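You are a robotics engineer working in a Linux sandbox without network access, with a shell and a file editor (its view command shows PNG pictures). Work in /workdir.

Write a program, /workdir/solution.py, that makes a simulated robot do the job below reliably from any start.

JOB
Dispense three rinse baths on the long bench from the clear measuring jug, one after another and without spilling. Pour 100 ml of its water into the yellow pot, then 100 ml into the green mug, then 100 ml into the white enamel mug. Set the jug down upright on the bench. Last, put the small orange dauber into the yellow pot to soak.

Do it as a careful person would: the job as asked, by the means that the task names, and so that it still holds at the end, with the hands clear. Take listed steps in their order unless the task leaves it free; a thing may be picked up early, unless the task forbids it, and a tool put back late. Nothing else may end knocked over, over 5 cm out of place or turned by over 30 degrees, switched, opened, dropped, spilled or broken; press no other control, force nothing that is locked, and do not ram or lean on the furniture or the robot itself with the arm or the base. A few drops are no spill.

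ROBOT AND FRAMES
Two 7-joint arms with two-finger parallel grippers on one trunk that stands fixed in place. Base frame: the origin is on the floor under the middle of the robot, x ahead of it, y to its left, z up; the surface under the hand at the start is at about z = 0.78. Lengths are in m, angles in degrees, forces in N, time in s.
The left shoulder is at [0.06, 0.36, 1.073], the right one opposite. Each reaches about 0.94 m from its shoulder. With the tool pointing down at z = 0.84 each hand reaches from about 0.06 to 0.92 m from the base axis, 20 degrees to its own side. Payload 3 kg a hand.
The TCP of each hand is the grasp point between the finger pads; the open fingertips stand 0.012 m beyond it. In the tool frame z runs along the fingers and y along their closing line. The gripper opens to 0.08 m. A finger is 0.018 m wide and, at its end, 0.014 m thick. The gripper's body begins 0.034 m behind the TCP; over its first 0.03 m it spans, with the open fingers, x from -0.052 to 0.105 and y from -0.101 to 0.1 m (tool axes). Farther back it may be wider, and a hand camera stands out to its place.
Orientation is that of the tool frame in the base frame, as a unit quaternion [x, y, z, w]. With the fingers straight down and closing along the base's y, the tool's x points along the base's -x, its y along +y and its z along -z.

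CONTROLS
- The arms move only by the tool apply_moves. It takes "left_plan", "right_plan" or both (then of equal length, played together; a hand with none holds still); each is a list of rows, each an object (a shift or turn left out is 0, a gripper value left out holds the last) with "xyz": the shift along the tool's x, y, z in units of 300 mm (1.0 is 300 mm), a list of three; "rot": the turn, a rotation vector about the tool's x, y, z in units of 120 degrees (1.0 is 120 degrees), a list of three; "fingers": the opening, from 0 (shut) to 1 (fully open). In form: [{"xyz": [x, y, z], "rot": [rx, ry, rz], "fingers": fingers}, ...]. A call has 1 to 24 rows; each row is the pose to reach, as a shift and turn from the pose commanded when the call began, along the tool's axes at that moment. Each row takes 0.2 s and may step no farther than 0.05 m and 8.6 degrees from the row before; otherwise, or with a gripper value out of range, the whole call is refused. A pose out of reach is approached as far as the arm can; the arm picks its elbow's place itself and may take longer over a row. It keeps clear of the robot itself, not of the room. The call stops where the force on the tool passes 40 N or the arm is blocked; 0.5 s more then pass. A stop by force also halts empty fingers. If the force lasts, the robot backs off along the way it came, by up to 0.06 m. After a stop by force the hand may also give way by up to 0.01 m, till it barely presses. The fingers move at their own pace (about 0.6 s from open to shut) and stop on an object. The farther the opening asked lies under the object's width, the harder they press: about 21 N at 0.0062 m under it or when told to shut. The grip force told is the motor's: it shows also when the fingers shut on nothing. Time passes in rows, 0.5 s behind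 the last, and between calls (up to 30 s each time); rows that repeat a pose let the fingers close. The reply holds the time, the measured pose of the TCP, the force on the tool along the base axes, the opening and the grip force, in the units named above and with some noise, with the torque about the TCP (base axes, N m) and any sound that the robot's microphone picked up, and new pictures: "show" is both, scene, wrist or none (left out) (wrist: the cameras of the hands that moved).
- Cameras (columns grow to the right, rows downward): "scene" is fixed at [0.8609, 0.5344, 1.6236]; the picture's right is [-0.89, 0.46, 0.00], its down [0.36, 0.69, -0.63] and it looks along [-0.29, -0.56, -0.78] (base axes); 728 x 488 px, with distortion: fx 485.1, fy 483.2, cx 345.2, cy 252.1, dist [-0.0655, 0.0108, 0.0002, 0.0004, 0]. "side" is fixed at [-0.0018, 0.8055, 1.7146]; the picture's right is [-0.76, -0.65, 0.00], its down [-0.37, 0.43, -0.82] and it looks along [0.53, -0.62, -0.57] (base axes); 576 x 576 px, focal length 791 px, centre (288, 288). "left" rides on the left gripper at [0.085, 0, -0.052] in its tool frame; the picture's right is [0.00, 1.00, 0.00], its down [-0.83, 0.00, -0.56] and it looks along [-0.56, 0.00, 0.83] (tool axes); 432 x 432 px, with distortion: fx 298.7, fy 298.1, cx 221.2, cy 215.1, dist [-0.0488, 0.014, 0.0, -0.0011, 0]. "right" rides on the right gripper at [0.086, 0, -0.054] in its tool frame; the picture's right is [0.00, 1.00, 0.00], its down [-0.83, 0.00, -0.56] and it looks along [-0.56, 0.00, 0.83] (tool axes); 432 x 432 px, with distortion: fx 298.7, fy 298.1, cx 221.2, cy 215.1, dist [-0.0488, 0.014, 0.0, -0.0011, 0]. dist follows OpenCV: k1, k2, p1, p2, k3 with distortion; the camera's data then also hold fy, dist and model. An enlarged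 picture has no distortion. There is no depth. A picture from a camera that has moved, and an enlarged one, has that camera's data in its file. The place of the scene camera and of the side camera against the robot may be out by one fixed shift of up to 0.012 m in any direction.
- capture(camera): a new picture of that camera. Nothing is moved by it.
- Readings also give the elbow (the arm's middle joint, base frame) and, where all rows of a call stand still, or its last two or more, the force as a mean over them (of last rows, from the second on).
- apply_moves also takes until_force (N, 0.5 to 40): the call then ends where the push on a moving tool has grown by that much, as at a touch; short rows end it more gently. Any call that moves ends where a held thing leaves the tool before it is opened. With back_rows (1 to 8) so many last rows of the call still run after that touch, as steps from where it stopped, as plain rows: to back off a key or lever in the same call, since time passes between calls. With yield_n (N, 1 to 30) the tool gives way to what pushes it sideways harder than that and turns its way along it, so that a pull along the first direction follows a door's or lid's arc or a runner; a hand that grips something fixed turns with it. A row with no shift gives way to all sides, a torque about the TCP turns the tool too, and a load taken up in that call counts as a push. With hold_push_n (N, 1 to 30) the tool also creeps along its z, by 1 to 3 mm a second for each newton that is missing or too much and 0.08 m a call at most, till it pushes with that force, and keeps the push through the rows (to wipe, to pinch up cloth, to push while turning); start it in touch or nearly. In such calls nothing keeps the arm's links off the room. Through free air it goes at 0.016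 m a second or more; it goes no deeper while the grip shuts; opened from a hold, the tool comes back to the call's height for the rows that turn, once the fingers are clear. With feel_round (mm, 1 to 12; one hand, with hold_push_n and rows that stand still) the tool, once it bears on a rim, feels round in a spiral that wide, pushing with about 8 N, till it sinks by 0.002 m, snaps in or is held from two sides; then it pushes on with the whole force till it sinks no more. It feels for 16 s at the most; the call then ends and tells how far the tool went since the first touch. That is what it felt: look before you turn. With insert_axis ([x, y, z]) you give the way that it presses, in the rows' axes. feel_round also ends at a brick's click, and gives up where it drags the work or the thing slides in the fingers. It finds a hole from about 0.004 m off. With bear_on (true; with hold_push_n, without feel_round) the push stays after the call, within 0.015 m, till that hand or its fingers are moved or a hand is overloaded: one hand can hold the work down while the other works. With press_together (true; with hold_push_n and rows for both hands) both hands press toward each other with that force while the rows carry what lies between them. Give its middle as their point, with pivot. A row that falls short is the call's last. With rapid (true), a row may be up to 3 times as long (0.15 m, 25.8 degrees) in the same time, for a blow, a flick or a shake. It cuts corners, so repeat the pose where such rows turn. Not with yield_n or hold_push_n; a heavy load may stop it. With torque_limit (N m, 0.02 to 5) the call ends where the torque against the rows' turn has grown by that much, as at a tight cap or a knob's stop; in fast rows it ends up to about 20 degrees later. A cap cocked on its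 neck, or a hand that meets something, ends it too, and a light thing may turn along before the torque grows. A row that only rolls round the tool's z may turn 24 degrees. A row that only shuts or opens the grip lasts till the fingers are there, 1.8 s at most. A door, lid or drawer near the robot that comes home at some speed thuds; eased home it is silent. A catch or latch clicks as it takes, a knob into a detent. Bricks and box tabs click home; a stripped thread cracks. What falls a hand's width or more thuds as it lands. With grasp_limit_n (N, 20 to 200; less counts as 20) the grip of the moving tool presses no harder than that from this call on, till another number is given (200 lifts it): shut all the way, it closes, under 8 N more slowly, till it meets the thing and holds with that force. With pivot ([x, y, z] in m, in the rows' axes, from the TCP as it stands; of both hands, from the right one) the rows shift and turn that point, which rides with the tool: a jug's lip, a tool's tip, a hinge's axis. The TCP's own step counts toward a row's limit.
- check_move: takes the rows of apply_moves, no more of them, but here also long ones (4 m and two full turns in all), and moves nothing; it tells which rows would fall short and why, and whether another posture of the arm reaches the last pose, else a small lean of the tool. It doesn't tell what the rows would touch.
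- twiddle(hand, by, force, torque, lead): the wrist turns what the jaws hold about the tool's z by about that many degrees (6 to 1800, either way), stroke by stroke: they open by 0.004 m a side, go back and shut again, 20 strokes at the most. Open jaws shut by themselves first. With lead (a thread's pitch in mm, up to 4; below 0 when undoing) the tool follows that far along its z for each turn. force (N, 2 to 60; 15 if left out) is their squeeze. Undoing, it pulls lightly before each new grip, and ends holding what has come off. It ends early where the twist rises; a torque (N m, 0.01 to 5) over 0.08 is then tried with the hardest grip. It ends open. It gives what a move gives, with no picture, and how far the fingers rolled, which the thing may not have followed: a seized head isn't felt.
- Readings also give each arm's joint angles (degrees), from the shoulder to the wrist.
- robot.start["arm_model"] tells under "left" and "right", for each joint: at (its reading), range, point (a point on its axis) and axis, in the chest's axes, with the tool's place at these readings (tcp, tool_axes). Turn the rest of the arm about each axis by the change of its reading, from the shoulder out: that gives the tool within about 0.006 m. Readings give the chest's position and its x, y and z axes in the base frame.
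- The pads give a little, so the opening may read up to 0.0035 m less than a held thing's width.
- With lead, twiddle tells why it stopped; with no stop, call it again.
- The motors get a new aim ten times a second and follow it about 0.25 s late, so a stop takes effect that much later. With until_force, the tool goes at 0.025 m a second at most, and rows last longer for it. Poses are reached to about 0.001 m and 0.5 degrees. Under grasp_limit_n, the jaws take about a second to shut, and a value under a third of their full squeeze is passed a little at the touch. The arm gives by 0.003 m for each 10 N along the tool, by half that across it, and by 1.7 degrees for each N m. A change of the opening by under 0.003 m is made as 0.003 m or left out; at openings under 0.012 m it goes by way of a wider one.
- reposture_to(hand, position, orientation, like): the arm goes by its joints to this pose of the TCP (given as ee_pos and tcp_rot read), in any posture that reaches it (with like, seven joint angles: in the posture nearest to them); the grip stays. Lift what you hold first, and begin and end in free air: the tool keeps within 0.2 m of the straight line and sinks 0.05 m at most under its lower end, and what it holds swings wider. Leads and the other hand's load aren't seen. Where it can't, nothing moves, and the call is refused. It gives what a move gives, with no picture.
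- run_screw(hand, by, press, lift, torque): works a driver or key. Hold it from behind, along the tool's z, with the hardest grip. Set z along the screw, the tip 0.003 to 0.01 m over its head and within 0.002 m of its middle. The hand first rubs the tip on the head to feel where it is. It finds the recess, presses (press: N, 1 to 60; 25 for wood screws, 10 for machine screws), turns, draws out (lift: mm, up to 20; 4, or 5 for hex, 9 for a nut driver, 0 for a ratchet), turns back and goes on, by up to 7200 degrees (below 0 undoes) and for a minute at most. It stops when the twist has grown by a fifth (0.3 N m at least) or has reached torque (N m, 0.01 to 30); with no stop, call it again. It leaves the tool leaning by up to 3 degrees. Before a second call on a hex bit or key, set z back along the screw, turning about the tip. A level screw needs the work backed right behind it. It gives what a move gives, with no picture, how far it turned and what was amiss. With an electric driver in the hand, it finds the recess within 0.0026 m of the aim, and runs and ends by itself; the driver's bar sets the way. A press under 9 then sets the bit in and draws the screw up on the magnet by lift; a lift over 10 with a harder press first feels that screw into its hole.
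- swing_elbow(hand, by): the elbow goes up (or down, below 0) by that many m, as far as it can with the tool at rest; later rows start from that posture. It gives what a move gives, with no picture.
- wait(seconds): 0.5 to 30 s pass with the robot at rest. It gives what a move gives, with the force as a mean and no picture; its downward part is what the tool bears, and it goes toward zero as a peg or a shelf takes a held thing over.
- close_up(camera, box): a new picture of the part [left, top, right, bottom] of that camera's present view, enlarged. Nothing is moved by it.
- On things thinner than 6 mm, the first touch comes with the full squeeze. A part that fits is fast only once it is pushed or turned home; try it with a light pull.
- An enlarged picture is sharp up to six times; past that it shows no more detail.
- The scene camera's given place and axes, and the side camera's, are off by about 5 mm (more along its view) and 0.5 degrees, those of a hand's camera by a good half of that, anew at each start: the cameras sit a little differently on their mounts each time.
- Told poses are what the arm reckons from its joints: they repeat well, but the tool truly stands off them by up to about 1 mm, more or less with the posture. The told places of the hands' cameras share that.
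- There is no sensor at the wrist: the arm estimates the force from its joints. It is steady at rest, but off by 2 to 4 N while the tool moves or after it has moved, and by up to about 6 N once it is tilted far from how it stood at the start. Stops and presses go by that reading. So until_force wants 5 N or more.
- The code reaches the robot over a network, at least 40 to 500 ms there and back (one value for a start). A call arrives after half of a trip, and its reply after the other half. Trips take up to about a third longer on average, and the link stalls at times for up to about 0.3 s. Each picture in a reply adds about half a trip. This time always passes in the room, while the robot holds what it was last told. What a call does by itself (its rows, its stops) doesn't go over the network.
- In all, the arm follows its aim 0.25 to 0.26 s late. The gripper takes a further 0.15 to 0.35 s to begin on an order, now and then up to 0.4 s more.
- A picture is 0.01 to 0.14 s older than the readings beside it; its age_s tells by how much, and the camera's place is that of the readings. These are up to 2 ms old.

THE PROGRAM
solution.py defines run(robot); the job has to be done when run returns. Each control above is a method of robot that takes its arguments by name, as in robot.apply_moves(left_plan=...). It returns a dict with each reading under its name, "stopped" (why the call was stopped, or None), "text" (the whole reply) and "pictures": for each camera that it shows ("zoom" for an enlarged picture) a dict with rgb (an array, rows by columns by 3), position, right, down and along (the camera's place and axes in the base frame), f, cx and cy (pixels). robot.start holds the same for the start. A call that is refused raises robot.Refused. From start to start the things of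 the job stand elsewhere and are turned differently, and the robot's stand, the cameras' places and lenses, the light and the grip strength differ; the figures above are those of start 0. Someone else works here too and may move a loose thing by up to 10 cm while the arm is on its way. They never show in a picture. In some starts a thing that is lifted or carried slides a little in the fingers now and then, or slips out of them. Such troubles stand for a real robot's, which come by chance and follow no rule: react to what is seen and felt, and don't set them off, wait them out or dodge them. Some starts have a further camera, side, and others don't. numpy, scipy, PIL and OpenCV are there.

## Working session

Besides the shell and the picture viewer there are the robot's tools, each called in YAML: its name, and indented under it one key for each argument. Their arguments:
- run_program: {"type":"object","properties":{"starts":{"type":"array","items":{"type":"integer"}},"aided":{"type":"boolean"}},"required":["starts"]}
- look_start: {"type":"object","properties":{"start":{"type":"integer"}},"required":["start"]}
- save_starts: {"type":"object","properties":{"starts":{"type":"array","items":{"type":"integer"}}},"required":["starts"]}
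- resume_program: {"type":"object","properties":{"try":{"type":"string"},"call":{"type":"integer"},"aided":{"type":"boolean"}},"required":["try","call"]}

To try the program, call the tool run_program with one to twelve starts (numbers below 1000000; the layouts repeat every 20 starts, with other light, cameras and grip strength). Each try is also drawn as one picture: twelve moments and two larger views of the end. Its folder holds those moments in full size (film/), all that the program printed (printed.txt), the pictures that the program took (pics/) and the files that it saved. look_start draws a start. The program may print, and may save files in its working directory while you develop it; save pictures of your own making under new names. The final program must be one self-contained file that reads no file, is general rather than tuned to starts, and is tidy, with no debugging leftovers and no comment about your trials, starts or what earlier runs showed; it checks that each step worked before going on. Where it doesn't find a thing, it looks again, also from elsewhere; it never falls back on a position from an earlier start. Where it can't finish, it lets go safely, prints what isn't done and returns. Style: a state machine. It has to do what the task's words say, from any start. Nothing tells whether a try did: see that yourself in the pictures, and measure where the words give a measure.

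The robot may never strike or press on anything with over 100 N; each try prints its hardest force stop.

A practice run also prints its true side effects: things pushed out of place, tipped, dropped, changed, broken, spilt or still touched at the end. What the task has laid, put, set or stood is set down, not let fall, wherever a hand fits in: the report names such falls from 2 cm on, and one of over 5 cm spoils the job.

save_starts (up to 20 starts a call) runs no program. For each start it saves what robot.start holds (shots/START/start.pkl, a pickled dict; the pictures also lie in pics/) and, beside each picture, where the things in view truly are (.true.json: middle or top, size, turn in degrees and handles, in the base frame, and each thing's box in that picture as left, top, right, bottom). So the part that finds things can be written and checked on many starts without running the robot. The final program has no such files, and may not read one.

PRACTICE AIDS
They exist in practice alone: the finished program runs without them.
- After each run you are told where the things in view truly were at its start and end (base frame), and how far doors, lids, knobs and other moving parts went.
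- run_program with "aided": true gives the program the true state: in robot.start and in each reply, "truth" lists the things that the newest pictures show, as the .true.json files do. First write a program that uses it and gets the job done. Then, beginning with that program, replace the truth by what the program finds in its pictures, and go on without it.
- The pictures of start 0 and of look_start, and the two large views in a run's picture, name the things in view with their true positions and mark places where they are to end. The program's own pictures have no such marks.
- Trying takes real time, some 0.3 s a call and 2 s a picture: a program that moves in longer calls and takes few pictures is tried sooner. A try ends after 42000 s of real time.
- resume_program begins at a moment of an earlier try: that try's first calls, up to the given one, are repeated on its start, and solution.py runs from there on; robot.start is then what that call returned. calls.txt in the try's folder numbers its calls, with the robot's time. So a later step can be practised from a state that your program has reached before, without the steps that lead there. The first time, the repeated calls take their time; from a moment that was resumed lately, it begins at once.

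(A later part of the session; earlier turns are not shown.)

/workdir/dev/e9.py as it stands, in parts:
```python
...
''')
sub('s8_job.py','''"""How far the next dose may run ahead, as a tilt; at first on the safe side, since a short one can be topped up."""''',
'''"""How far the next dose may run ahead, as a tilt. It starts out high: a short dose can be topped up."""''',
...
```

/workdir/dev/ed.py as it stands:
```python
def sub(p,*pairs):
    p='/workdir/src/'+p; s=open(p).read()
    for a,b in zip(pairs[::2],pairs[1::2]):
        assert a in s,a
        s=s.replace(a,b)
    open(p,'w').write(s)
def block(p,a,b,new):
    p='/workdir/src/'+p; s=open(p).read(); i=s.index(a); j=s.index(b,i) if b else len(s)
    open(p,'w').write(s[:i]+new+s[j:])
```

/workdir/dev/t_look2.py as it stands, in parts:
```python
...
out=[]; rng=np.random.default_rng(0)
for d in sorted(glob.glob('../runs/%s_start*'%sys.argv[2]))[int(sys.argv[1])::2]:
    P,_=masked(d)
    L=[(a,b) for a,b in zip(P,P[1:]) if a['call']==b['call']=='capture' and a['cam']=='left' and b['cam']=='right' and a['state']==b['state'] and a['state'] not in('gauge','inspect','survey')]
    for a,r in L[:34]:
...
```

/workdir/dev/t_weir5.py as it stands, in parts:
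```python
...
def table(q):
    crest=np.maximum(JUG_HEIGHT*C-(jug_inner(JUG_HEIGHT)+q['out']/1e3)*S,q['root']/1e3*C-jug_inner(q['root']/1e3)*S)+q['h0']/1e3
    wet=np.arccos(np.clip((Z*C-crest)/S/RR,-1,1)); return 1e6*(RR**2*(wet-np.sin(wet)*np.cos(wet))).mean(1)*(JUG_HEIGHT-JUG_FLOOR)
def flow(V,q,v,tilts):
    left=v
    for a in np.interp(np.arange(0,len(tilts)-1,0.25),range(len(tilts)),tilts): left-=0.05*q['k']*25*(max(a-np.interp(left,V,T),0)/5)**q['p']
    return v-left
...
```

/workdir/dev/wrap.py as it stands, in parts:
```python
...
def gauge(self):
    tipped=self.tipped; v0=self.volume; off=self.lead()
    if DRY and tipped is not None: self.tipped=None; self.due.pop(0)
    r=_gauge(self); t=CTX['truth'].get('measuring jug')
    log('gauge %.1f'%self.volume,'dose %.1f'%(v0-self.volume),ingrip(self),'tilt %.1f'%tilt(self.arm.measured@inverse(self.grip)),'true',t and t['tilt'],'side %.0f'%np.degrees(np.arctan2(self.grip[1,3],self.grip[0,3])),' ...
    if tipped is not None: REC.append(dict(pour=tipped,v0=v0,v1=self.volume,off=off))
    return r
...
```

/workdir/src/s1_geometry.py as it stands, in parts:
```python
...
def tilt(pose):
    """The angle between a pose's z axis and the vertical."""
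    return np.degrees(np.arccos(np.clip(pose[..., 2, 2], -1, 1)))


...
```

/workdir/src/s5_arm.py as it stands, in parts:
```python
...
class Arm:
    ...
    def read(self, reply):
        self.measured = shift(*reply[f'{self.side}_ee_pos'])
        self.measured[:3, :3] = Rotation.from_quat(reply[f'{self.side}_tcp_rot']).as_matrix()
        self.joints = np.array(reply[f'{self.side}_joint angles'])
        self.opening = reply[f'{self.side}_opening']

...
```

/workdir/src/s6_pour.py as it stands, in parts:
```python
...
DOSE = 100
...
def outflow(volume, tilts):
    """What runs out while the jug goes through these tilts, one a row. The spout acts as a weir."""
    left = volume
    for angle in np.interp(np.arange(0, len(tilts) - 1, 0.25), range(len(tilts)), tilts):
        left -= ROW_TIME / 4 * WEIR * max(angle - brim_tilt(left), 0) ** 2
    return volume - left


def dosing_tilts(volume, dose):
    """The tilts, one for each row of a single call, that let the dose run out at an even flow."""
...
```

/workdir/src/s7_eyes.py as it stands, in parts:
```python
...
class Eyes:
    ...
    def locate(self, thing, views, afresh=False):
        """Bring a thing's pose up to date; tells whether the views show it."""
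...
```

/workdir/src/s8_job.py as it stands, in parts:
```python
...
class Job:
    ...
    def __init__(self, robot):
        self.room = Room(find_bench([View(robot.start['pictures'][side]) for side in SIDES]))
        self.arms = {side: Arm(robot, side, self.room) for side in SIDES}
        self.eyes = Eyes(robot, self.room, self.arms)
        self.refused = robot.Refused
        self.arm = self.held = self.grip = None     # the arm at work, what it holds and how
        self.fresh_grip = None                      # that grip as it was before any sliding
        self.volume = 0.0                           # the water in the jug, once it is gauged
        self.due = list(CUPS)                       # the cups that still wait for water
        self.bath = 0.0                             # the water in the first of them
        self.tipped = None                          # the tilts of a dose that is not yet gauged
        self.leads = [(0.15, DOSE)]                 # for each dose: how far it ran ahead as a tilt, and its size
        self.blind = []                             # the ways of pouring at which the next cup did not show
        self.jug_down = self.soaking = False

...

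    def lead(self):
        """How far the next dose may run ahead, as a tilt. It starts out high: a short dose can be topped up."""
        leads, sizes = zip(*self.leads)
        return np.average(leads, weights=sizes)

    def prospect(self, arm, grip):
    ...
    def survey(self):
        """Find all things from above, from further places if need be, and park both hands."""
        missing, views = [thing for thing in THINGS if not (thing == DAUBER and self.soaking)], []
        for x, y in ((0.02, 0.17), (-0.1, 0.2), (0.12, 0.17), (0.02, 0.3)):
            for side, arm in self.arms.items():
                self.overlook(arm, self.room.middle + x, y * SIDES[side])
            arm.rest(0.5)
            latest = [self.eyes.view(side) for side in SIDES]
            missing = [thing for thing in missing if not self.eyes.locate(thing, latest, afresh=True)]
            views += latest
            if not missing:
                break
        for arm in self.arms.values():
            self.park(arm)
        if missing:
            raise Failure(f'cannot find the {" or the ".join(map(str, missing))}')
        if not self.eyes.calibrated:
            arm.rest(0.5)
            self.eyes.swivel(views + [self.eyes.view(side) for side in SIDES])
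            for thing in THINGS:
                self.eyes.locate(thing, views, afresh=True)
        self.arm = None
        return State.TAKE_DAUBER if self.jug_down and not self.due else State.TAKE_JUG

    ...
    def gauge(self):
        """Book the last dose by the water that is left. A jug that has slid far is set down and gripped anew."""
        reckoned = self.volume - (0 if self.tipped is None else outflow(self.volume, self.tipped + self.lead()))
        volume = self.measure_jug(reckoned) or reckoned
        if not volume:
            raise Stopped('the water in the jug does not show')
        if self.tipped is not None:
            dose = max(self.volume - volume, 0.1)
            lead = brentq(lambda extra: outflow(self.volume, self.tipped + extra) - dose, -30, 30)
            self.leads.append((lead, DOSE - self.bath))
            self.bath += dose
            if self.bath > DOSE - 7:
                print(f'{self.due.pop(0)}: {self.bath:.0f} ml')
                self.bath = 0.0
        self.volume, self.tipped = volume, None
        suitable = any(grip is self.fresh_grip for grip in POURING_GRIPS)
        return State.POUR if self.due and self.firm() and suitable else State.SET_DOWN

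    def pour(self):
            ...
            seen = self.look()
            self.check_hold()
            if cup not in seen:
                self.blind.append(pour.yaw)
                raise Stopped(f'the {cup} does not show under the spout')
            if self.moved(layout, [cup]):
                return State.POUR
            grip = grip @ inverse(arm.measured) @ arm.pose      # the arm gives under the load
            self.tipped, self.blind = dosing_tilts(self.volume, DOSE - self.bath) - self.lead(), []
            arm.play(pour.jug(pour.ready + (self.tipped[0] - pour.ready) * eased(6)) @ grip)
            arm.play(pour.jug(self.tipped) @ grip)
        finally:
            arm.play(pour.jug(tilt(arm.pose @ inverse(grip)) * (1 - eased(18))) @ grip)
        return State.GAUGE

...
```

```bash
cd /workdir; cat dev/t_look3.py dev/t_d.py dev/t_weir5.py; tail -25 runs/023_start62/log.txt | cut -c1-220; ls runs/023_start62 runs/023_start64
```

```text
import pickle,numpy as np
np.set_printoptions(suppress=True,linewidth=200,precision=2)
O=sum((pickle.load(open(f'look2_{k}.pkl','rb')) for k in (0,1)),[])
for th in ('yellow pot','green mug','enamel mug','jug'):
    Q=[o for o in O if o['th']==th]
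    for key in ('still','moved'):
        A=np.array([o[key] for o in Q],float); s=A[:,0]>0
        print(th,key,len(Q),'seen',s.sum(),'err',np.percentile(A[s,1],[50,90,99,100]),'yaw err>15:',(abs(A[s,2])>15).sum() if th!='yellow pot' else '')
for key,lim in(('still',6),('moved',9)):
  for o in O:
    if o[key][0] and o[key][1]>lim: print(key,o['run'],o['n'],o['state'],o['th'],np.array(o['share']),np.array(o['dist']),np.array(o[key][1:]).round())
from data import *
from s7_eyes import *
np.set_printoptions(suppress=True,linewidth=200,precision=2)
P,_=masked('../runs/023_start62'); S=[r for r in P if r['state']=='survey'][-8:]; ims=[]
for r in S:
    v=r['view'](); room=Room(r['edge']); room.things=dict(r['things']); T=places(r['truth']); print(r['n'],find_rim([v],POT,room,T[POT],0.012)[2],end=' ')
    c=np.clip(v.pixels(T[POT][None,:3,3]+[0,0,0.07])[0].astype(int),55,377); ims.append(cv2.resize(v.rgb[c[1]-55:c[1]+55,c[0]-55:c[0]+55],(220,220)))
P,_=masked('../runs/023_start60'); big=[]
for r in [r for r in P if r['state']=='take_jug' and r['call']=='close_up'][:4]:
    v=r['view'](False); im=overlay(v,np.vstack([c for c,_ in outline(JUG,r['tool']@inverse(r['grip']),v)]),440/v.size[0],gain=1.5); big.append(im)
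    out=fit_edges([v],lambda n,v:outline(JUG,shift(*n)@r['tool']@inverse(r['grip']),v),np.zeros(3),[0.003]*3,[0.003,0.002,0.001,0.0007]); print('\n',r['n'],out[1],round(apart(v.pose,r['tool']),2),end='')
save('m.png',np.vstack([tile(ims,8),tile(big,4)]))
from data import *
from scipy.optimize import least_squares,brentq
np.set_printoptions(suppress=True,linewidth=220,precision=2)
G={**pickle.load(open('g_0.pkl','rb')),**pickle.load(open('g_1.pkl','rb'))}
D=[]
def ry(T): return np.degrees(np.arctan2(T[0,2],T[2,2]))
for d,gs in sorted(G.items()):
    R=pickle.load(open(d+'/rec.pkl','rb')); vol={n:(v,g) for n,_,v,g in gs}; seq=[]
    for r in R:
        if 'n' in r:
            if vol.get(r['n'],[0])[0]: seq.append(vol[r['n']])
            if r['state']=='pour' and r['call']=='capture': before=list(seq); mark=len(seq); rr=r
        elif len(seq)>mark and before:
            off=ry(rr['grip']@inverse(before[-1][1])); ch=ry(before[-1][1]@inverse(seq[-1][1])); sl=[1000*(g-rr['fresh'])[2,3] for g in(before[-1][1],seq[-1][1])]
            D.append((int(d.split('start')[-1]),before[-1][0],seq[-1][0],r['pour']+off,off,ch,sl))
D=[x for x in D if not(x[0]==15 and x[1]<230)]
for d in sorted(glob.glob('../runs/023_start*/rec.pkl')):
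    R=pickle.load(open(d,'rb'))
    for k,r in enumerate(R):
        if 'n' in r:
            if r['state']=='pour': rr=r
        else:
            nx=R[k+1]; sl=[1000*(g-rr['fresh'])[2,3] for g in(rr['grip'],nx['grip'])]
            D.append((int(d.split('start')[-1][:2]),r['v0'],r['v1'],r['pour'],0,ry(rr['grip']@inverse(nx['grip'])),sl))
Z=np.linspace(JUG_FLOOR,JUG_HEIGHT,281); RR=jug_inner(Z); T=np.arange(89,5,-0.5); C,S=np.cos(np.radians(T))[:,None],np.sin(np.radians(T))[:,None]
def table(q):
    crest=np.maximum(JUG_HEIGHT*C-(jug_inner(JUG_HEIGHT)+q['out']/1e3)*S,q['root']/1e3*C-jug_inner(q['root']/1e3)*S)+q['h0']/1e3
    wet=np.arccos(np.clip((Z*C-crest)/S/RR,-1,1)); return 1e6*(RR**2*(wet-np.sin(wet)*np.cos(wet))).mean(1)*(JUG_HEIGHT-JUG_FLOOR)
def flow(V,q,v,tilts):
    left=v
    for a in np.interp(np.arange(0,len(tilts)-1,0.25),range(len(tilts)),tilts): left-=0.05*q['k']*25*(max(a-np.interp(left,V,T),0)/5)**q['p']
    return v-left
def show(q):
    V=table(q); last=None
    for s,v0,v1,t,off,ch,sl in D:
        if s!=last: print('\n',s,end=': ')
        last=s; print('%.0f(L%+.1f o%+.1f c%+.1f s%.0f-%.0f)'%(v0-v1,brentq(lambda e:flow(V,q,v0,t+e)-max(v0-v1,0.3),-20,20),off,ch,*sl),end=' ')
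if __name__=='__main__': show(dict(h0=0,k=1.22,p=2.0,out=9.9,root=124.))
[155 285s] == gauge
[160 292s]   fit 172.1 ml slide -0 true slide -1
[160 292s] gauge 172.1 dose 100.3 d [0.1 0.2 0.3] [-0.27  0.78 -0.29] tilt 0.7 true 1 side 156 leads [0.15 0.97 0.59]
[160 292s] == pour
[165 298s] look r z 1.021 o 0.0046 yel?:3 gre:1 ena:1 dau:1
[167 298s]   fit None slide -1 true slide -1
[171 305s] look r z 0.977 o 0.0046 yel:3 gre:1 ena:1 dau?:1
[174 318s] == gauge
[179 324s]   fit 78.8 ml slide -1 true slide -1
[179 324s] gauge 78.8 dose 93.3 d [0.2 0.4 0.6] [-0.15  0.72 -0.51] tilt 0.9 true 1 side 156 leads [ 0.15  0.97  0.59 -0.08]
[179 324s] == set_down
[184 332s] look r z 1.022 o 0.0045 yel:3 gre:1 ena:1 dau:1
[187 341s] apply_moves real 102 robot 3.5 stopped in row 14 (right hand): the force on the tool changed by as much as was asked; the 
[193 347s] look r z 1.042 o 0.0346 yel:3 gre:1 ena:1 jug:1 dau:1
[208 361s] == take_dauber
[212 367s] look r z 0.981 o 0.0534 yel:3 gre:1 ena:1 jug:1 dau:1
[216 371s] look r z 0.892 o 0.0534 yel?:3 gre:1 ena:1 jug:1 dau:1
[220 383s] apply_moves real 123 robot 3.0 stopped in row 13 (right hand): the held thing left the tool; the commanded pose is now th 
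[220 383s] !! Stopped stopped in row 13 (right hand): the held thing left the tool; the commanded pose is now the measured one
[220 383s] == recover
[221 384s] SLID mask dauber [-34.2  18.5 134.9] -> [-35.   17.2 141.7] tilt 91 z [0.775, 0.807] o 0.02
[225 392s] == survey
[261 443s] !! Failure cannot find the yellow pot
[261 443s] == give_up
[265 445s] END real 13562
runs/023_start62:
calls.txt
film
film.png
log.txt
pics
printed.txt
rec.pkl
solution.py
trace.txt

runs/023_start64:
log.txt
pics
printed.txt
solution.py
trace.txt
```

```bash
cd /workdir; for s in 60 61 64 66 67 68 69 70; do echo == $s; grep -E 'gauge [0-9]|END|!!' runs/023_start$s/log.txt | cut -c1-170; tail -1 runs/023_start$s/log.txt | cut -c1-170; done
```

```text
== 60
[31 69s] !! Stopped stopped in row 11 (left hand): the held thing left the tool; the commanded pose is now the measured one
[85 171s] gauge 420.7 dose -420.7 d [-0.4 -1.  -0. ] [0.28 0.19 1.09] tilt 0.3 true 1 side 155 leads [0.15]
[119 245s] gauge 361.9 dose 58.8 d [ -2.5  -7.2 -13.5] [ 4.7  -1.94  9.35] tilt 5.0 true 5 side 147 leads [ 0.15 -2.1 ]
[155 317s] gauge 368.0 dose -6.1 d [ 0.3  1.  -8.9] [ 0.39  0.58 -0.99] tilt 0.9 true 1 side 157 leads [ 0.15 -2.1 ]
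[199 407s] gauge 364.6 dose 3.5 d [-3.  -8.4 -2.1] [0.6  0.07 9.2 ] tilt 0.5 true 0 side 147 leads [ 0.15 -2.1 ]
[238 493s] gauge 365.3 dose -0.8 d [-0.2 -0.4 -2. ] [0.58 0.52 0.53] tilt 0.6 true 1 side 155 leads [ 0.15 -2.1 ]
[259 532s] gauge 322.7 dose 42.6 d [ -3.   -8.3 -11.3] [ 1.13 -0.29  9.33] tilt 1.2 true 1 side 147 leads [ 0.15 -2.1  -0.88]
[298 616s] gauge 319.8 dose 2.9 d [-1.6 -4.1 -5.5] [0.22 0.13 4.49] tilt 0.2 true 0 side 152 leads [ 0.15 -2.1  -0.88]
[322 658s] gauge 243.9 dose 75.9 d [-2.6 -6.8 -6.3] [ 4.82 -0.85  8.23] tilt 4.5 true 5 side 148 leads [ 0.15 -2.1  -0.88 -2.43]
[355 713s] gauge 243.5 dose 0.4 d [-0.7 -1.8  0.3] [ 0.46 -0.01  1.99] tilt 0.2 true 0 side 154 leads [ 0.15 -2.1  -0.88 -2.43]
[379 753s] gauge 197.2 dose 46.3 d [-1.2 -2.9 -1.9] [0.21 0.08 3.25] tilt 0.5 true 0 side 153 leads [ 0.15 -2.1  -0.88 -2.43  0.48]
[399 790s] gauge 79.6 dose 117.6 d [-2.3 -6.2 -3.1] [-0.15  0.36  6.72] tilt 0.7 true 1 side 149 leads [ 0.15 -2.1  -0.88 -2.43  0.48  0.35]
[464 891s] END real 14275
[464 891s] END real 14275
== 61
[42 81s] gauge 399.2 dose -399.2 d [-0.6  1.5 -0.5] [-0.44 -0.75 -1.69] tilt 1.1 true 0 side -154 leads [0.15]
[53 94s] look l z 0.985 o 0.0045 yel:1 gre?:0 ena?:0 dau?:2
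== 64
[74 147s] gauge 419.4 dose -419.4 d [-0.7  1.7 -0.6] [-0.3   0.17 -1.93] tilt 0.6 true 1 side -154 leads [0.15]
[95 190s] gauge 311.9 dose 107.5 d [ 0.2 -0.5 -0.6] [-0.41  0.36  0.59] tilt 0.2 true 0 side -157 leads [0.15 0.54]
[107 207s] look l z 0.973 o 0.0041 yel:3 gre:2 ena:1 dau:1
== 66
[42 76s] gauge 456.1 dose -456.1 d [ 0.  -0.2 -3.8] [-0.1   0.58  0.23] tilt 0.7 true 1 side -156 leads [0.15]
[54 91s] look l z 0.987 o 0.0046 yel:3 gre:1 ena:1 dau:2
== 67
[42 80s] gauge 430.8 dose -430.8 d [1.  2.1 1.7] [ 0.35  0.23 -2.32] tilt 0.5 true 1 side 158 leads [0.15]
[54 96s] SLID measuring jug [  5.9 -38.6  43.5] -> [  3.8 -39.7  47.4] tilt 50 z [0.807, 1.04] o 0.0046
== 68
[43 80s] gauge 380.7 dose -380.7 d [-0.5  1.1  0.3] [-0.37  0.03 -1.27] tilt 0.3 true 0 side -155 leads [0.15]
[54 91s] look l z 0.997 o 0.0044 yel:1 gre?:0 ena?:2 dau:3
== 69
[74 132s] gauge 385.0 dose -385.0 d [-1.2 -2.9 -5.1] [-0.18  0.59  3.17] tilt 0.7 true 1 side 153 leads [0.15]
[94 166s] gauge 300.4 dose 84.6 d [-1.9 -4.5 -6.8] [1.17 0.41 5.09] tilt 1.3 true 1 side 151 leads [ 0.15 -0.68]
[115 201s] gauge 292.0 dose 8.3 d [-2.  -4.9 -7.5] [ 1.53 -0.12  5.71] tilt 0.8 true 1 side 150 leads [ 0.15 -0.68 -0.96]
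[136 237s] gauge 284.7 dose 7.4 d [-2.  -5.  -7.5] [ 1.5  -0.12  5.83] tilt 0.1 true 0 side 150 leads [ 0.15 -0.68 -0.96 -0.28]
[147 249s] look r z 0.987 o 0.0028 yel:2 gre:2 ena:1 dau:2
== 70
[45 104s] gauge 417.0 dose -417.0 d [-0.8 -1.8 -1.6] [0.14 0.16 1.96] tilt 0.1 true 1 side 154 leads [0.15]
[66 153s] gauge 330.7 dose 86.3 d [-3.  -8.2 -5.3] [0.8  0.58 8.95] tilt 1.0 true 1 side 147 leads [ 0.15 -0.58]
[102 222s] gauge 333.5 dose -2.8 d [ 0.8  1.7 -0.5] [ 0.48  0.52 -1.94] tilt 0.6 true 0 side 158 leads [ 0.15 -0.58]
[122 263s] gauge 317.9 dose 15.6 d [-0.  -0.1 -0.7] [0.37 0.53 0.09] tilt 0.2 true 0 side 156 leads [ 0.15 -0.58 -0.05]
[133 280s] look r z 0.984 o 0.0043 yel?:1 gre:2 ena:2 dau?:2
```

```bash
cd /workdir; for d in runs/0{13,14,15,16,17,18,19,20,21,22}_*; do [ -f $d/log.txt ] && echo $d $(grep -h 'END real' $d/log.txt) $(grep -h '^DRY' $d/solution.py); done | column -c 200; ls -la --time-style=full-iso runs/023_start6[1468]/log.txt runs/023_start6[79]/log.txt runs/023_start7*/log.txt runs/023_start6[0235]/log.txt runs/023_start60/solution.py | awk '{print $6,$7,$9}'
```

```text
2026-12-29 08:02:22.153535356 runs/023_start60/log.txt
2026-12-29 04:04:26.449181420 runs/023_start60/solution.py
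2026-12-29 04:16:52.446142960 runs/023_start61/log.txt
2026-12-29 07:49:36.709909721 runs/023_start62/log.txt
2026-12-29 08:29:51.105461304 runs/023_start63/log.txt
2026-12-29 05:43:28.301909620 runs/023_start64/log.txt
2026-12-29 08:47:21.481414133 runs/023_start65/log.txt
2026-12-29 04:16:22.002144328 runs/023_start66/log.txt
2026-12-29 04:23:42.898124528 runs/023_start67/log.txt
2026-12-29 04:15:29.714146676 runs/023_start68/log.txt
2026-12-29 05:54:15.881880538 runs/023_start69/log.txt
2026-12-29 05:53:06.677883646 runs/023_start70/log.txt
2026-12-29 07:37:08.345603340 runs/023_start71/log.txtbash: column: command not found
```

```bash
cd /workdir/dev; (python3 t_look2.py 0 023 & python3 t_look2.py 1 023; wait) 2>&1 | tail -5; python3 t_look3.py; cat ../runs/023_start62/printed.txt; tail -30 ../runs/023_start62/trace.txt | head -30
```

```text
            ~~~~~~^^^
  File "/workdir/dev/data.py", line 24, in record
    R=pickle.load(open(d+'/rec.pkl','rb')); files=sorted(glob.glob(d+'/pics/*.png')); files=[f for f in files if not os.path.basename(f).startswith('000')]
                  ~~~~^^^^^^^^^^^^^^^^^^^
FileNotFoundError: [Errno 2] No such file or directory: '../runs/023_start64/rec.pkl'
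yellow pot still 249 seen 221 err [0.   1.63 2.96 3.65] yaw err>15: 
yellow pot moved 249 seen 187 err [ 2.88  5.96 17.01 21.14] yaw err>15: 
green mug still 249 seen 232 err [0.   0.   2.81 4.14] yaw err>15: 0
green mug moved 249 seen 216 err [ 2.01  3.57  4.32 15.42] yaw err>15: 39
enamel mug still 249 seen 229 err [  0.     0.     2.4  100.42] yaw err>15: 0
enamel mug moved 249 seen 203 err [ 1.96  5.84  9.1  17.41] yaw err>15: 21
jug still 124 seen 112 err [0.49 1.59 2.04 2.06] yaw err>15: 0
jug moved 124 seen 75 err [ 1.28  3.31 10.28 10.6 ] yaw err>15: 7
still 019_start15 14 pour enamel mug [0. 1.] [0.47 0.88] [100.  10.   0.]
moved 019_start17 46 pour yellow pot [1. 0.] [0.97 0.45] [17.  0. 17.]
moved 019_start42 8 fetch_jug yellow pot [1. 0.] [0.98 0.36] [15. -0. 29.]
moved 019_start42 12 set_down yellow pot [1. 0.] [0.98 0.45] [ 13. 175.  65.]
moved 019_start42 14 take_jug yellow pot [1. 0.] [0.98 0.36] [21.  0. 21.]
moved 019_start42 16 take_jug jug [0.94 0.64] [0.79 0.25] [11. -2. 26.]
moved 019_start42 62 check yellow pot [1. 1.] [0.98 0.36] [17. -0. 39.]
moved 019_start50 32 pour enamel mug [0.11 1.  ] [0.28 0.87] [16.  0. 16.]
moved 019_start58 14 take_jug jug [0.61 0.61] [0.25 0.9 ] [10. -4. 31.]
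moved 019_start15 56 pour enamel mug [0.5  0.72] [0.32 0.88] [17.  0. 17.]
moved 019_start15 76 take_dauber yellow pot [1. 0.] [0.92 0.33] [ 12. 105.  46.]
moved 019_start15 80 take_dauber yellow pot [1. 0.] [0.92 0.33] [ 12. 105.  85.]
moved 019_start15 82 take_dauber yellow pot [1. 0.] [0.92 0.28] [ 12. 105.  75.]
moved 019_start44 14 take_jug green mug [0. 1.] [0.32 0.76] [15.  0. 15.]
moved 019_start44 46 pour enamel mug [0. 1.] [0.35 0.95] [ 9.  2. 48.]
moved 019_start52 52 set_down yellow pot [1.   0.19] [0.87 0.4 ] [16.  0. 16.]
moved /019_start6 40 pour yellow pot [1. 0.] [0.92 0.42] [   9. -120.   30.]
FETCH_JUG: the jug slid in the fingers
yellow pot: 115 ml
green mug: 100 ml
enamel mug: 93 ml
TAKE_DAUBER: stopped in row 13 (right hand): the held thing left the tool; the commanded pose is now the measured one
SURVEY: cannot find the yellow pot
Not done: soaking the dauber
138 256.7 gauge meas [  5.9 -39.4  43.3] tilt 1 o 0.0046 f 44.3
139 258.8 gauge meas [  5.7 -39.6  43. ] tilt 1 o 0.0046 f 44.4
143 265.0 pour meas [  6.6 -39.1  43. ] tilt 1 o 0.0046 f 44.5
144 266.1 pour meas [  6.5 -39.3  43.3] tilt 1 o 0.0046 f 44.3
149 271.6 pour meas [  6.3 -39.6  43. ] tilt 50 o 0.0046 f 44.2
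150 272.8 pour meas [  6.2 -39.7  42.8] tilt 50 o 0.0046 f 44.0
153 275.4 pour meas [  5.9 -39.4  43.2] tilt 57 o 0.0046 f 44.2
154 280.8 pour meas [  6.  -39.3  43.8] tilt 53 o 0.0046 f 44.2
155 285.2 pour meas [  5.8 -39.   42.8] tilt 1 o 0.0046 f 44.1
157 290.1 gauge meas [  5.8 -38.7  43.3] tilt 1 o 0.0046 f 43.9
158 292.2 gauge meas [  5.8 -38.7  43.5] tilt 1 o 0.0046 f 43.9
162 297.3 pour meas [  6.  -39.5  43. ] tilt 1 o 0.0046 f 43.9
163 298.4 pour meas [  6.1 -39.3  42.8] tilt 1 o 0.0046 f 43.8
168 304.0 pour meas [  5.9 -39.1  43.2] tilt 56 o 0.0046 f 44.1
169 305.1 pour meas [  6.  -39.3  43.1] tilt 56 o 0.0046 f 44.0
172 307.9 pour meas [  5.9 -40.1  43.3] tilt 63 o 0.0046 f 43.8
173 313.4 pour meas [  6.2 -40.   43.2] tilt 61 o 0.0046 f 44.8
174 317.6 pour meas [  6.1 -39.2  43. ] tilt 0 o 0.0046 f 43.8
176 321.8 gauge meas [  5.9 -38.6  42.5] tilt 1 o 0.0045 f 44.2
177 323.9 gauge meas [  6.2 -39.2  43. ] tilt 1 o 0.0045 f 43.7
181 330.7 set_down meas [  6.5 -39.5  43.7] tilt 1 o 0.0045 f 44.4
182 331.8 set_down meas [  5.6 -38.7  43.6] tilt 1 o 0.0045 f 44.7
185 334.4 set_down meas [  5.9 -39.   43.4] tilt 1 o 0.0045 f 44.0
186 337.8 set_down meas [  5.5 -38.6  43.2] tilt 1 o 0.0045 f 43.4
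187 341.3 set_down meas [  6.5 -39.4  42.9] tilt 1 o 0.0045 f 43.9
188 342.6 set_down meas [  5.5 -39.4  44. ] tilt 0 o 0.0346 f 0.0
189 343.7 set_down meas [  5.5 -39.5  43.9] tilt 0 o 0.0346 f 0.0
220 382.6 take_dauber mask [-34.2  18.5 134.9] tilt 74 o 0.0 f 33.8
221 383.9 recover mask [-35.   17.2 141.7] tilt 91 o 0.02 f 0.1
222 385.0 recover mask [-35.   17.2 141.7] tilt 91 o 0.02 f 0.0
```

```bash
cd /workdir; for d in runs/0{13,14,15,16,17,18,19,20,21,22}_*; do [ -f $d/log.txt ] && echo -n "${d#runs/} $(grep -h 'END real' $d/log.txt | sed 's/END real//') $(grep -h '^DRY' $d/solution.py); "; done; echo; grep -h 'real' runs/023_start6[35]/log.txt | cut -c1-120; ls runs | cut -c1-3 | uniq -c | tr '\n' ' '; head -70 runs/023_start63/calls.txt | tail -30 | cut -c1-150
```

```text
015_start0 [306 457s]  1255 DRY=12; 016_start1 [200 273s]  1378 DRY=1; 016_start2 [91 175s]  1444 DRY=1; 016_start3 [238 462s]  1234 DRY=1; 016_start4 [288 589s]  1378 DRY=1; 016_start6 [166 280s]  1290 DRY=1; 016_start7 [144 227s]  934 DRY=1; 016_start8 [366 712s]  2019 DRY=1; 016_start9 [175 276s]  1508 DRY=1; 017_start15 [178 307s]  5793 DRY=0; 017_start17 [421 708s]  7173 DRY=0; 017_start3 [186 288s]  5692 DRY=0; 017_start4 [346 652s]  6162 DRY=0; 017_start5 [275 461s]  6630 DRY=0; 017_start6 [160 311s]  6171 DRY=0; 017_start7 [271 449s]  9309 DRY=0; 017_start8 [336 657s]  5874 DRY=0; 018_start17 [176 295s]  890 DRY=1; 018_start3 [177 290s]  808 DRY=1; 018_start5 [143 261s]  772 DRY=1; 018_start6 [170 322s]  978 DRY=1; 019_start1 [108 169s]  987 DRY=0; 019_start15 [302 552s]  5882 DRY=0; 019_start17 [227 385s]  7621 DRY=0; 019_start3 [268 456s]  8769 DRY=0; 019_start42 [200 328s]  4988 DRY=0; 019_start44 [231 373s]  7626 DRY=0; 019_start49 [201 387s]  8248 DRY=0; 019_start5 [224 402s]  6830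 DRY=0; 019_start50 [176 295s]  4786 DRY=0; 019_start52 [226 444s]  8934 DRY=0; 019_start58 [302 531s]  6123 DRY=0; 019_start6 [201 392s]  8155 DRY=0; 020_start1 [289 469s]  1446 DRY=1; 020_start15 [255 432s]  1357 DRY=1; 020_start6 [224 433s]  1422 DRY=1; 020_start8 [253 458s]  1448 DRY=1; 021_start0 [61 126s]  841 DRY=1; 021_start12 [62 137s]  954 DRY=1; 021_start14 [60 132s]  861 DRY=1; 021_start3 [61 126s]  878 DRY=1; 021_start7 [62 133s]  921 DRY=1; 021_start9 [31 72s]  467 DRY=1; 022_start0 [169 306s]  1730 DRY=1; 022_start12 [234 466s]  2516 DRY=1; 022_start14 [300 683s]  3557 DRY=1; 022_start3 [135 238s]  1369 DRY=1; 022_start7 [302 661s]  3593 DRY=1; 
[108 206s] apply_moves real 183 robot 3.5 stopped in row 14 (left hand): the force on the tool changed by as much as was
[163 287s] END real 15793
[95 183s] apply_moves real 193 robot 3.1 stopped in row 13 (left hand): the force on the tool changed by as much as was 
[189 345s] apply_moves real 80 robot 2.9 stopped in row 11 (left hand): the force on the tool changed by as much as was 
[245 418s] END real 16888
      1 002       1 003       1 004       1 005       1 006       1 007       1 008       2 009       2 010       9 011       9 012       1 014       1 015       8 016       8 017       4 018      12 019       4 020       6 021       5 022      12 023 41 88.6 s wait
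42 88.8 s capture
43 89.0 s close_up
44 89.9 s check_move
45 95.0 s apply_moves
46 96.2 s wait
47 96.4 s capture
48 96.6 s capture
49 97.3 s capture
50 97.5 s close_up
51 101.8 s apply_moves
52 103.0 s wait
53 103.1 s capture
54 103.4 s capture
55 105.7 s apply_moves
56 111.1 s apply_moves
57 115.4 s apply_moves
58 115.8 s check_move
59 120.7 s apply_moves
60 122.9 s wait
61 123.1 s capture
62 123.4 s close_up
63 124.5 s check_move
64 127.8 s apply_moves
65 129.0 s wait
66 129.2 s capture
67 129.4 s capture
68 130.4 s capture
69 130.7 s close_up
70 135.1 s apply_moves
```

```bash
cd /workdir/dev; python3 t_weir5.py; python3 - <<'E'
import sys; sys.path[:0]=['/workdir/src']
from s6_pour import *
print()
for v in (420,300,180):
  for w in (7,15,30,60,100):
    t=dosing_tilts(v,w); print(v,w,[round(outflow(v,t+e)-w,1) for e in (-2,-1,-.5,.5,1)])
E
```

```text
 15: 69(L-1.0 o-0.1 c-1.4 s3-13) 33(L+0.1 o-0.2 c+0.5 s-0--0) 104(L-0.2 o-0.1 c-0.2 s-0--1) 
 17: 81(L-0.5 o-0.0 c-0.2 s-3-3) 11(L-0.5 o-0.0 c+0.4 s3-8) 4(L-0.4 o-0.0 c-0.5 s8-8) 102(L-0.4 o-0.0 c-0.0 s8-9) 101(L-0.6 o-0.0 c-0.1 s9-9) 
 3: 82(L-0.3 o-0.1 c+0.1 s1-8) 7(L-0.6 o-0.0 c-0.1 s8-8) 3(L-0.7 o-0.1 c-0.5 s8-8) 0(L-1.1 o-0.1 c-0.3 s1-9) 4(L-0.2 o-0.0 c-0.2 s9-9) 94(L-0.7 o-0.0 c+0.0 s9-10) 98(L-0.9 o-0.0 c-1.1 s10-11) 
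 42: 88(L-0.1 o-0.0 c-0.1 s1-1) 11(L+0.4 o-0.1 c-0.0 s1-1) 104(L+0.2 o-0.1 c-0.1 s1-1) 101(L+0.1 o-0.2 c+0.1 s1-1) 
 44: 90(L+0.1 o-0.1 c-0.0 s0-1) 3(L-0.1 o-0.1 c-0.1 s1-1) 102(L+0.1 o-0.0 c+0.2 s1-1) 102(L+0.0 o-0.0 c-0.1 s1-1) 
 49: 86(L-0.1 o-0.1 c-0.2 s-1--0) 10(L+0.1 o-0.1 c+0.0 s-0--0) 97(L-0.2 o-0.1 c-0.1 s-0--0) 104(L+0.0 o-0.1 c-0.0 s-0--1) 
 5: 88(L+0.2 o-0.3 c-0.3 s1-0) 4(L-0.4 o-0.0 c+0.1 s0-7) 7(L+0.4 o-0.0 c-0.0 s7-7) 95(L-0.2 o-0.3 c+0.1 s7-11) 104(L-0.0 o-0.1 c-0.0 s11-12) 
 50: 102(L-0.0 o+0.4 c-0.3 s2-7) 100(L+0.4 o-0.1 c-0.0 s7-8) 95(L-0.2 o-0.1 c-1.6 s8-13) 
 52: 86(L+0.1 o-0.2 c+0.2 s-2--2) 6(L-0.3 o-0.1 c-0.0 s-2--2) 7(L+0.4 o-0.1 c+0.1 s-2--2) 98(L+0.0 o-0.1 c-0.4 s-2--2) 105(L+0.2 o-0.1 c+0.4 s-2--2) 
 58: 71(L-0.7 o-0.2 c-0.7 s11-11) 24(L-0.3 o-0.2 c-0.2 s11-15) 88(L-1.4 o-0.1 c-1.2 s2-5) 22(L+0.3 o-0.1 c+0.6 s5-9) 106(L-0.4 o-0.3 c-0.0 s9-10) 
 6: 94(L-0.1 o-0.0 c+0.1 s4-4) 8(L-0.0 o+0.0 c-0.2 s4-4) 102(L-0.1 o-0.0 c-0.1 s4-4) 101(L-0.2 o-0.1 c+0.3 s4-4) 
 60: 59(L-2.1 o+0.0 c-1.8 s0-13) 43(L-0.9 o+0.0 c-0.7 s10-11) 76(L-2.4 o+0.0 c-1.0 s7-6) 46(L+0.5 o+0.0 c+0.1 s2-2) 118(L+0.4 o+0.0 c+0.3 s3-3) 
 62: 115(L+1.0 o+0.0 c+0.7 s-0--0) 100(L+0.6 o+0.0 c+0.2 s-1--0) 93(L-0.1 o+0.0 c-0.1 s-1--1) 
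 63: 106(L+0.5 o+0.0 c-0.1 s1-0) 98(L+0.2 o+0.0 c+0.0 s1--0) 99(L+0.1 o+0.0 c-0.2 s1--0) 
 65: 81(L-0.8 o+0.0 c-0.8 s0-1) 7(L-1.5 o+0.0 c-0.6 s6-12) 13(L-0.4 o+0.0 c+0.0 s1-5) 111(L+0.2 o+0.0 c+0.0 s5-10) 99(L-0.3 o+0.0 c-0.2 s10-12) 
 71: 107(L+0.5 o+0.0 c+0.3 s-1--0) 97(L+0.2 o+0.0 c-0.1 s-1--0) 99(L+0.2 o+0.0 c+0.0 s-0-0) 
420 7 [-7.0, np.float64(-6.2), np.float64(-3.7), np.float64(4.9), np.float64(10.6)]
420 15 [np.float64(-14.6), np.float64(-9.7), np.float64(-5.4), np.float64(6.2), np.float64(13.1)]
420 30 [np.float64(-23.5), np.float64(-13.4), np.float64(-7.0), np.float64(7.6), np.float64(15.6)]
420 60 [np.float64(-32.0), np.float64(-16.8), np.float64(-8.6), np.float64(8.9), np.float64(18.0)]
420 100 [np.float64(-36.9), np.float64(-18.8), np.float64(-9.5), np.float64(9.6), np.float64(19.3)]
300 7 [-7.0, np.float64(-6.1), np.float64(-3.7), np.float64(4.7), np.float64(10.3)]
300 15 [np.float64(-14.5), np.float64(-9.5), np.float64(-5.2), np.float64(6.0), np.float64(12.5)]
300 30 [np.float64(-22.9), np.float64(-12.8), np.float64(-6.7), np.float64(7.2), np.float64(14.7)]
300 60 [np.float64(-30.2), np.float64(-15.7), np.float64(-8.0), np.float64(7.9), np.float64(15.5)]
300 100 [np.float64(-29.8), np.float64(-14.7), np.float64(-7.3), np.float64(7.2), np.float64(14.3)]
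180 7 [-7.0, np.float64(-5.7), np.float64(-3.3), np.float64(4.0), np.float64(8.5)]
180 15 [np.float64(-13.8), np.float64(-8.3), np.float64(-4.4), np.float64(4.8), np.float64(9.9)]
180 30 [np.float64(-19.3), np.float64(-10.3), np.float64(-5.2), np.float64(5.4), np.float64(10.9)]
180 60 [np.float64(-22.3), np.float64(-11.2), np.float64(-5.6), np.float64(5.6), np.float64(11.2)]
180 100 [np.float64(-21.7), np.float64(-10.7), np.float64(-5.3), np.float64(5.2), np.float64(10.4)]
```

```bash
cd /workdir/dev; cat > t_weir7.py <<'E'
from t_weir5 import *
from s6_pour import dosing_tilts,outflow
import functools
q=dict(h0=0,k=1.22,p=2.0,out=9.9,root=124.); V=table(q)
S={}
for s,v0,v1,t,off,ch,sl in D: S.setdefault(s,[]).append((brentq(lambda e:flow(V,q,v0,t+e)-max(v0-v1,0.3),-20,20),ch))
S[69]=[(-0.68,-0.5),(-0.96,-0.6),(-0.28,0)]; S[70]=[(-0.58,0),(-0.05,0)]; S[64]=[(0.54,0.2),(0.2,0),(0.3,0)]
from scipy.interpolate import RegularGridInterpolator as RG
vs,ws,es=[150,220,300,380,470],[2,7,15,30,60,100,125],np.arange(-4,3.1,0.5)
F=RG((vs,ws,es),np.array([[[outflow(v,t+e) for e in es] for t in [dosing_tilts(v,w) for w in ws]] for v in vs]),bounds_error=False,fill_value=None)
def sim(prior,gain,cw,floor,accept,aim=100):
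    rng=np.random.default_rng(0); errs=[]; n=[]
    for s,seq in S.items():
      for rep in range(12):
        v=rng.uniform(350,455); seen=v+rng.normal(0,1.3); lead=prior; k=0
        for cup in range(3):
            bath=0; true=0
            while bath<=accept and k<25:
                L,c=seq[k] if k<len(seq) and rep<6 else seq[rng.integers(len(seq))]; k+=1; L+=rng.normal(0,0.1)
                want=aim-bath; use=max(lead,floor(want)); d=max(float(F([v,want,L-use])[0]),0); v-=d; true+=d
                s2=v+rng.normal(0,1.3); got=max(seen-s2,0.1); seen=s2; bath+=got
                Lm=np.interp(got,F([[v+d,want,e] for e in es])+1e-6*es,es)+use
                lead+=gain*(Lm-cw*c-lead)
            errs.append(true-100)
        n.append(k)
    e=np.array(errs); return f"pct {np.percentile(e,[0,1,10,50,90,99,100]).round(1)} >10: {(abs(e).reshape(-1,3).max(1)>10).mean():.2f} >8: {(abs(e).reshape(-1,3).max(1)>8).mean():.2f} pours {np.mean(n):.1f} max {max(n)}"
for name,a in dict(old=(0.15,0.5,0,lambda w:-9,93),a=(0.5,0.5,1,lambda w:0 if w>50 else -9,93),b=(0.5,0.5,0,lambda w:np.interp(w,[10,60],[-0.5,0.2]),93),
  c=(0.6,0.5,0,lambda w:np.interp(w,[10,60],[-0.5,0.2]),94),d=(0.6,0.5,1,lambda w:np.interp(w,[10,60],[-0.5,0.2]),94),e=(0.7,0.5,0,lambda w:np.interp(w,[5,40],[-0.7,0.15]),94),
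  f=(0.7,0.6,0,lambda w:np.interp(w,[5,40],[-0.7,0.1]),95),g=(0.7,0.4,0,lambda w:np.interp(w,[5,40],[-1,0.1]),94),h=(0.7,0.5,0,lambda w:np.interp(w,[5,30],[-1,0.1]),94)).items(): print(name,sim(*a))
E
python3 t_weir7.py
```

```text
old pct [-9.8 -7.  -4.5  0.   7.3 20.  32.8] >10: 0.13 >8: 0.22 pours 3.8 max 6
a pct [-10.8  -8.8  -6.   -1.4   4.7  12.   18.1] >10: 0.05 >8: 0.13 pours 4.6 max 11
b pct [-9.9 -8.2 -5.4 -1.3  4.8 10.2 13.1] >10: 0.04 >8: 0.11 pours 4.7 max 10
c pct [-8.7 -7.5 -4.8 -0.7  4.6  9.9 12.6] >10: 0.03 >8: 0.10 pours 5.0 max 10
d pct [-9.4 -7.9 -5.2 -1.3  3.9 10.2 16.2] >10: 0.04 >8: 0.09 pours 5.1 max 12
e pct [-10.8  -7.4  -5.   -0.9   4.7  10.8  14.8] >10: 0.04 >8: 0.08 pours 5.1 max 10
f pct [-8.5 -6.7 -3.8 -0.1  5.7  9.8 15.4] >10: 0.03 >8: 0.09 pours 5.2 max 10
g pct [-11.6  -7.7  -5.3  -1.3   4.2  10.7  17. ] >10: 0.04 >8: 0.09 pours 5.1 max 13
h pct [-10.8  -7.6  -5.1  -0.9   4.6  11.7  14.8] >10: 0.04 >8: 0.09 pours 4.9 max 11
```

```bash
cd /workdir/dev; python3 - <<'E'
from ed import *
sub('s8_job.py',
"""        self.leads = [(0.15, DOSE)]                 # for each dose: how far it ran ahead as a tilt, and its size
""","""        self.lead = 0.5                             # how far doses run ahead, as a tilt; rather too high at first
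""",
'''    def lead(self):
        """How far the next dose may run ahead, as a tilt. It starts out high: a short dose can be topped up."""
        leads, sizes = zip(*self.leads)
        return np.average(leads, weights=sizes)
''','''    def dose_tilts(self):
        """The tilts for what the bath lacks. A large dose errs on the short side, since it can be topped up."""
        lack = DOSE - self.bath
        return dosing_tilts(self.volume, lack) - max(self.lead, np.interp(lack, [10, 60], [-0.5, 0.2]))
''',
"self.tipped + self.lead()))","self.tipped + self.lead))",
"""            self.leads.append((lead, DOSE - self.bath))
""","""            self.lead += (lead - self.lead) / 2
""",
"DOSE - 7","DOSE - 6",
"dosing_tilts(self.volume, DOSE - self.bath) - self.lead(), []","self.dose_tilts(), []",
"""            missing = [thing for thing in missing if not self.eyes.locate(thing, latest, afresh=True)]
""","""            missing = [thing for thing in missing if not (
                self.eyes.locate(thing, latest, afresh=True) or self.eyes.locate(thing, latest))]
""")
s=open('wrap.py').read()
s=s.replace("off=self.lead()","off=self.lead").replace("'leads',np.round([l for l,_ in self.leads],2)","'lead %.2f'%self.lead")
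open('wrap.py','w').write(s)
s=open('t_look2.py').read()
s=s.replace("sorted(glob.glob('../runs/%s_start*'%sys.argv[2]))","sorted(d for d in glob.glob('../runs/%s_start*'%sys.argv[2]) if os.path.exists(d+'/rec.pkl'))").replace("L[:34]","L[-30:]").replace("('gauge','inspect','survey')","('gauge','inspect')")
open('t_look2.py','w').write(s)
E
(python3 t_look2.py 0 023 & python3 t_look2.py 1 023; wait) 2>&1 | tail -5; python3 t_look3.py; python3 t_d.py
```

```text
yellow pot still 119 seen 108 err [0.   0.16 2.39 2.99] yaw err>15: 
yellow pot moved 119 seen 100 err [ 3.49  9.24 12.34 12.46] yaw err>15: 
green mug still 119 seen 113 err [0.   0.   2.28 2.34] yaw err>15: 0
green mug moved 119 seen 107 err [1.54 2.69 4.22 4.61] yaw err>15: 1
enamel mug still 119 seen 112 err [0.   0.   1.68 2.69] yaw err>15: 0
enamel mug moved 119 seen 105 err [ 2.49  5.27 11.05 16.87] yaw err>15: 0
jug still 72 seen 70 err [0.   1.27 1.83 1.92] yaw err>15: 0
jug moved 72 seen 50 err [ 1.26  3.37 32.81 51.61] yaw err>15: 0
moved 023_start60 56 take_jug yellow pot [1. 0.] [0.92 0.39] [ 12. -74.  94.]
moved 023_start60 58 take_jug yellow pot [1. 0.] [0.92 0.31] [ 12. -74.  61.]
moved 023_start60 64 set_down yellow pot [1. 0.] [0.92 0.36] [ 12. -74.  48.]
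moved 023_start60 66 set_down yellow pot [1. 0.] [0.92 0.38] [ 12. -74.  48.]
moved 023_start60 68 take_jug yellow pot [1. 0.] [0.92 0.39] [ 12. -74.  45.]
moved 023_start60 70 take_jug yellow pot [1. 0.] [0.92 0.32] [ 12. -74.  68.]
moved 023_start60 76 pour yellow pot [1.   0.47] [0.92 0.33] [12. -0. 28.]
moved 023_start60 84 set_down yellow pot [1. 0.] [0.92 0.37] [ 12. -74.  95.]
moved 023_start60 86 set_down yellow pot [1. 0.] [0.92 0.38] [ 12. -74.  96.]
moved 023_start60 118 pour enamel mug [0.81 0.  ] [0.32 0.88] [17.  0. 27.]
moved 023_start60 150 soak jug [1.   0.25] [0.81 0.39] [52. -1. 65.]
moved 023_start62 16 fetch_jug yellow pot [1. 0.] [0.98 0.42] [  9. 175.  86.]
moved 023_start62 26 take_jug yellow pot [1. 0.] [0.98 0.38] [  9. 175.  54.]
moved 023_start62 60 set_down yellow pot [1. 0.] [0.98 0.34] [  9. 175.  62.]
moved 023_start62 76 survey enamel mug [1. 1.] [0.58 0.64] [11. -0. 31.]
moved 023_start65 84 soak jug [0.   0.61] [0.38 0.85] [13.  8. 35.]
73 [0.] 74 [0.42] 75 [0.43] 76 [0.43] 77 [0.] 78 [0.] 79 [0.] 80 [0.25] 
 18 [[0.56 0.96 0.6  0.18 0.19 0.41 0.   0.  ]] 0.75
 44 [[0.   0.57 0.53 0.43 0.27 0.34 0.   0.  ]] 0.7
 60 [[0.   0.56 0.5  0.52 0.29 0.31 0.   0.  ]] 0.71
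 72 [[0.   0.45 0.53 0.52 0.51 0.61 0.   0.  ]] 0.71
```

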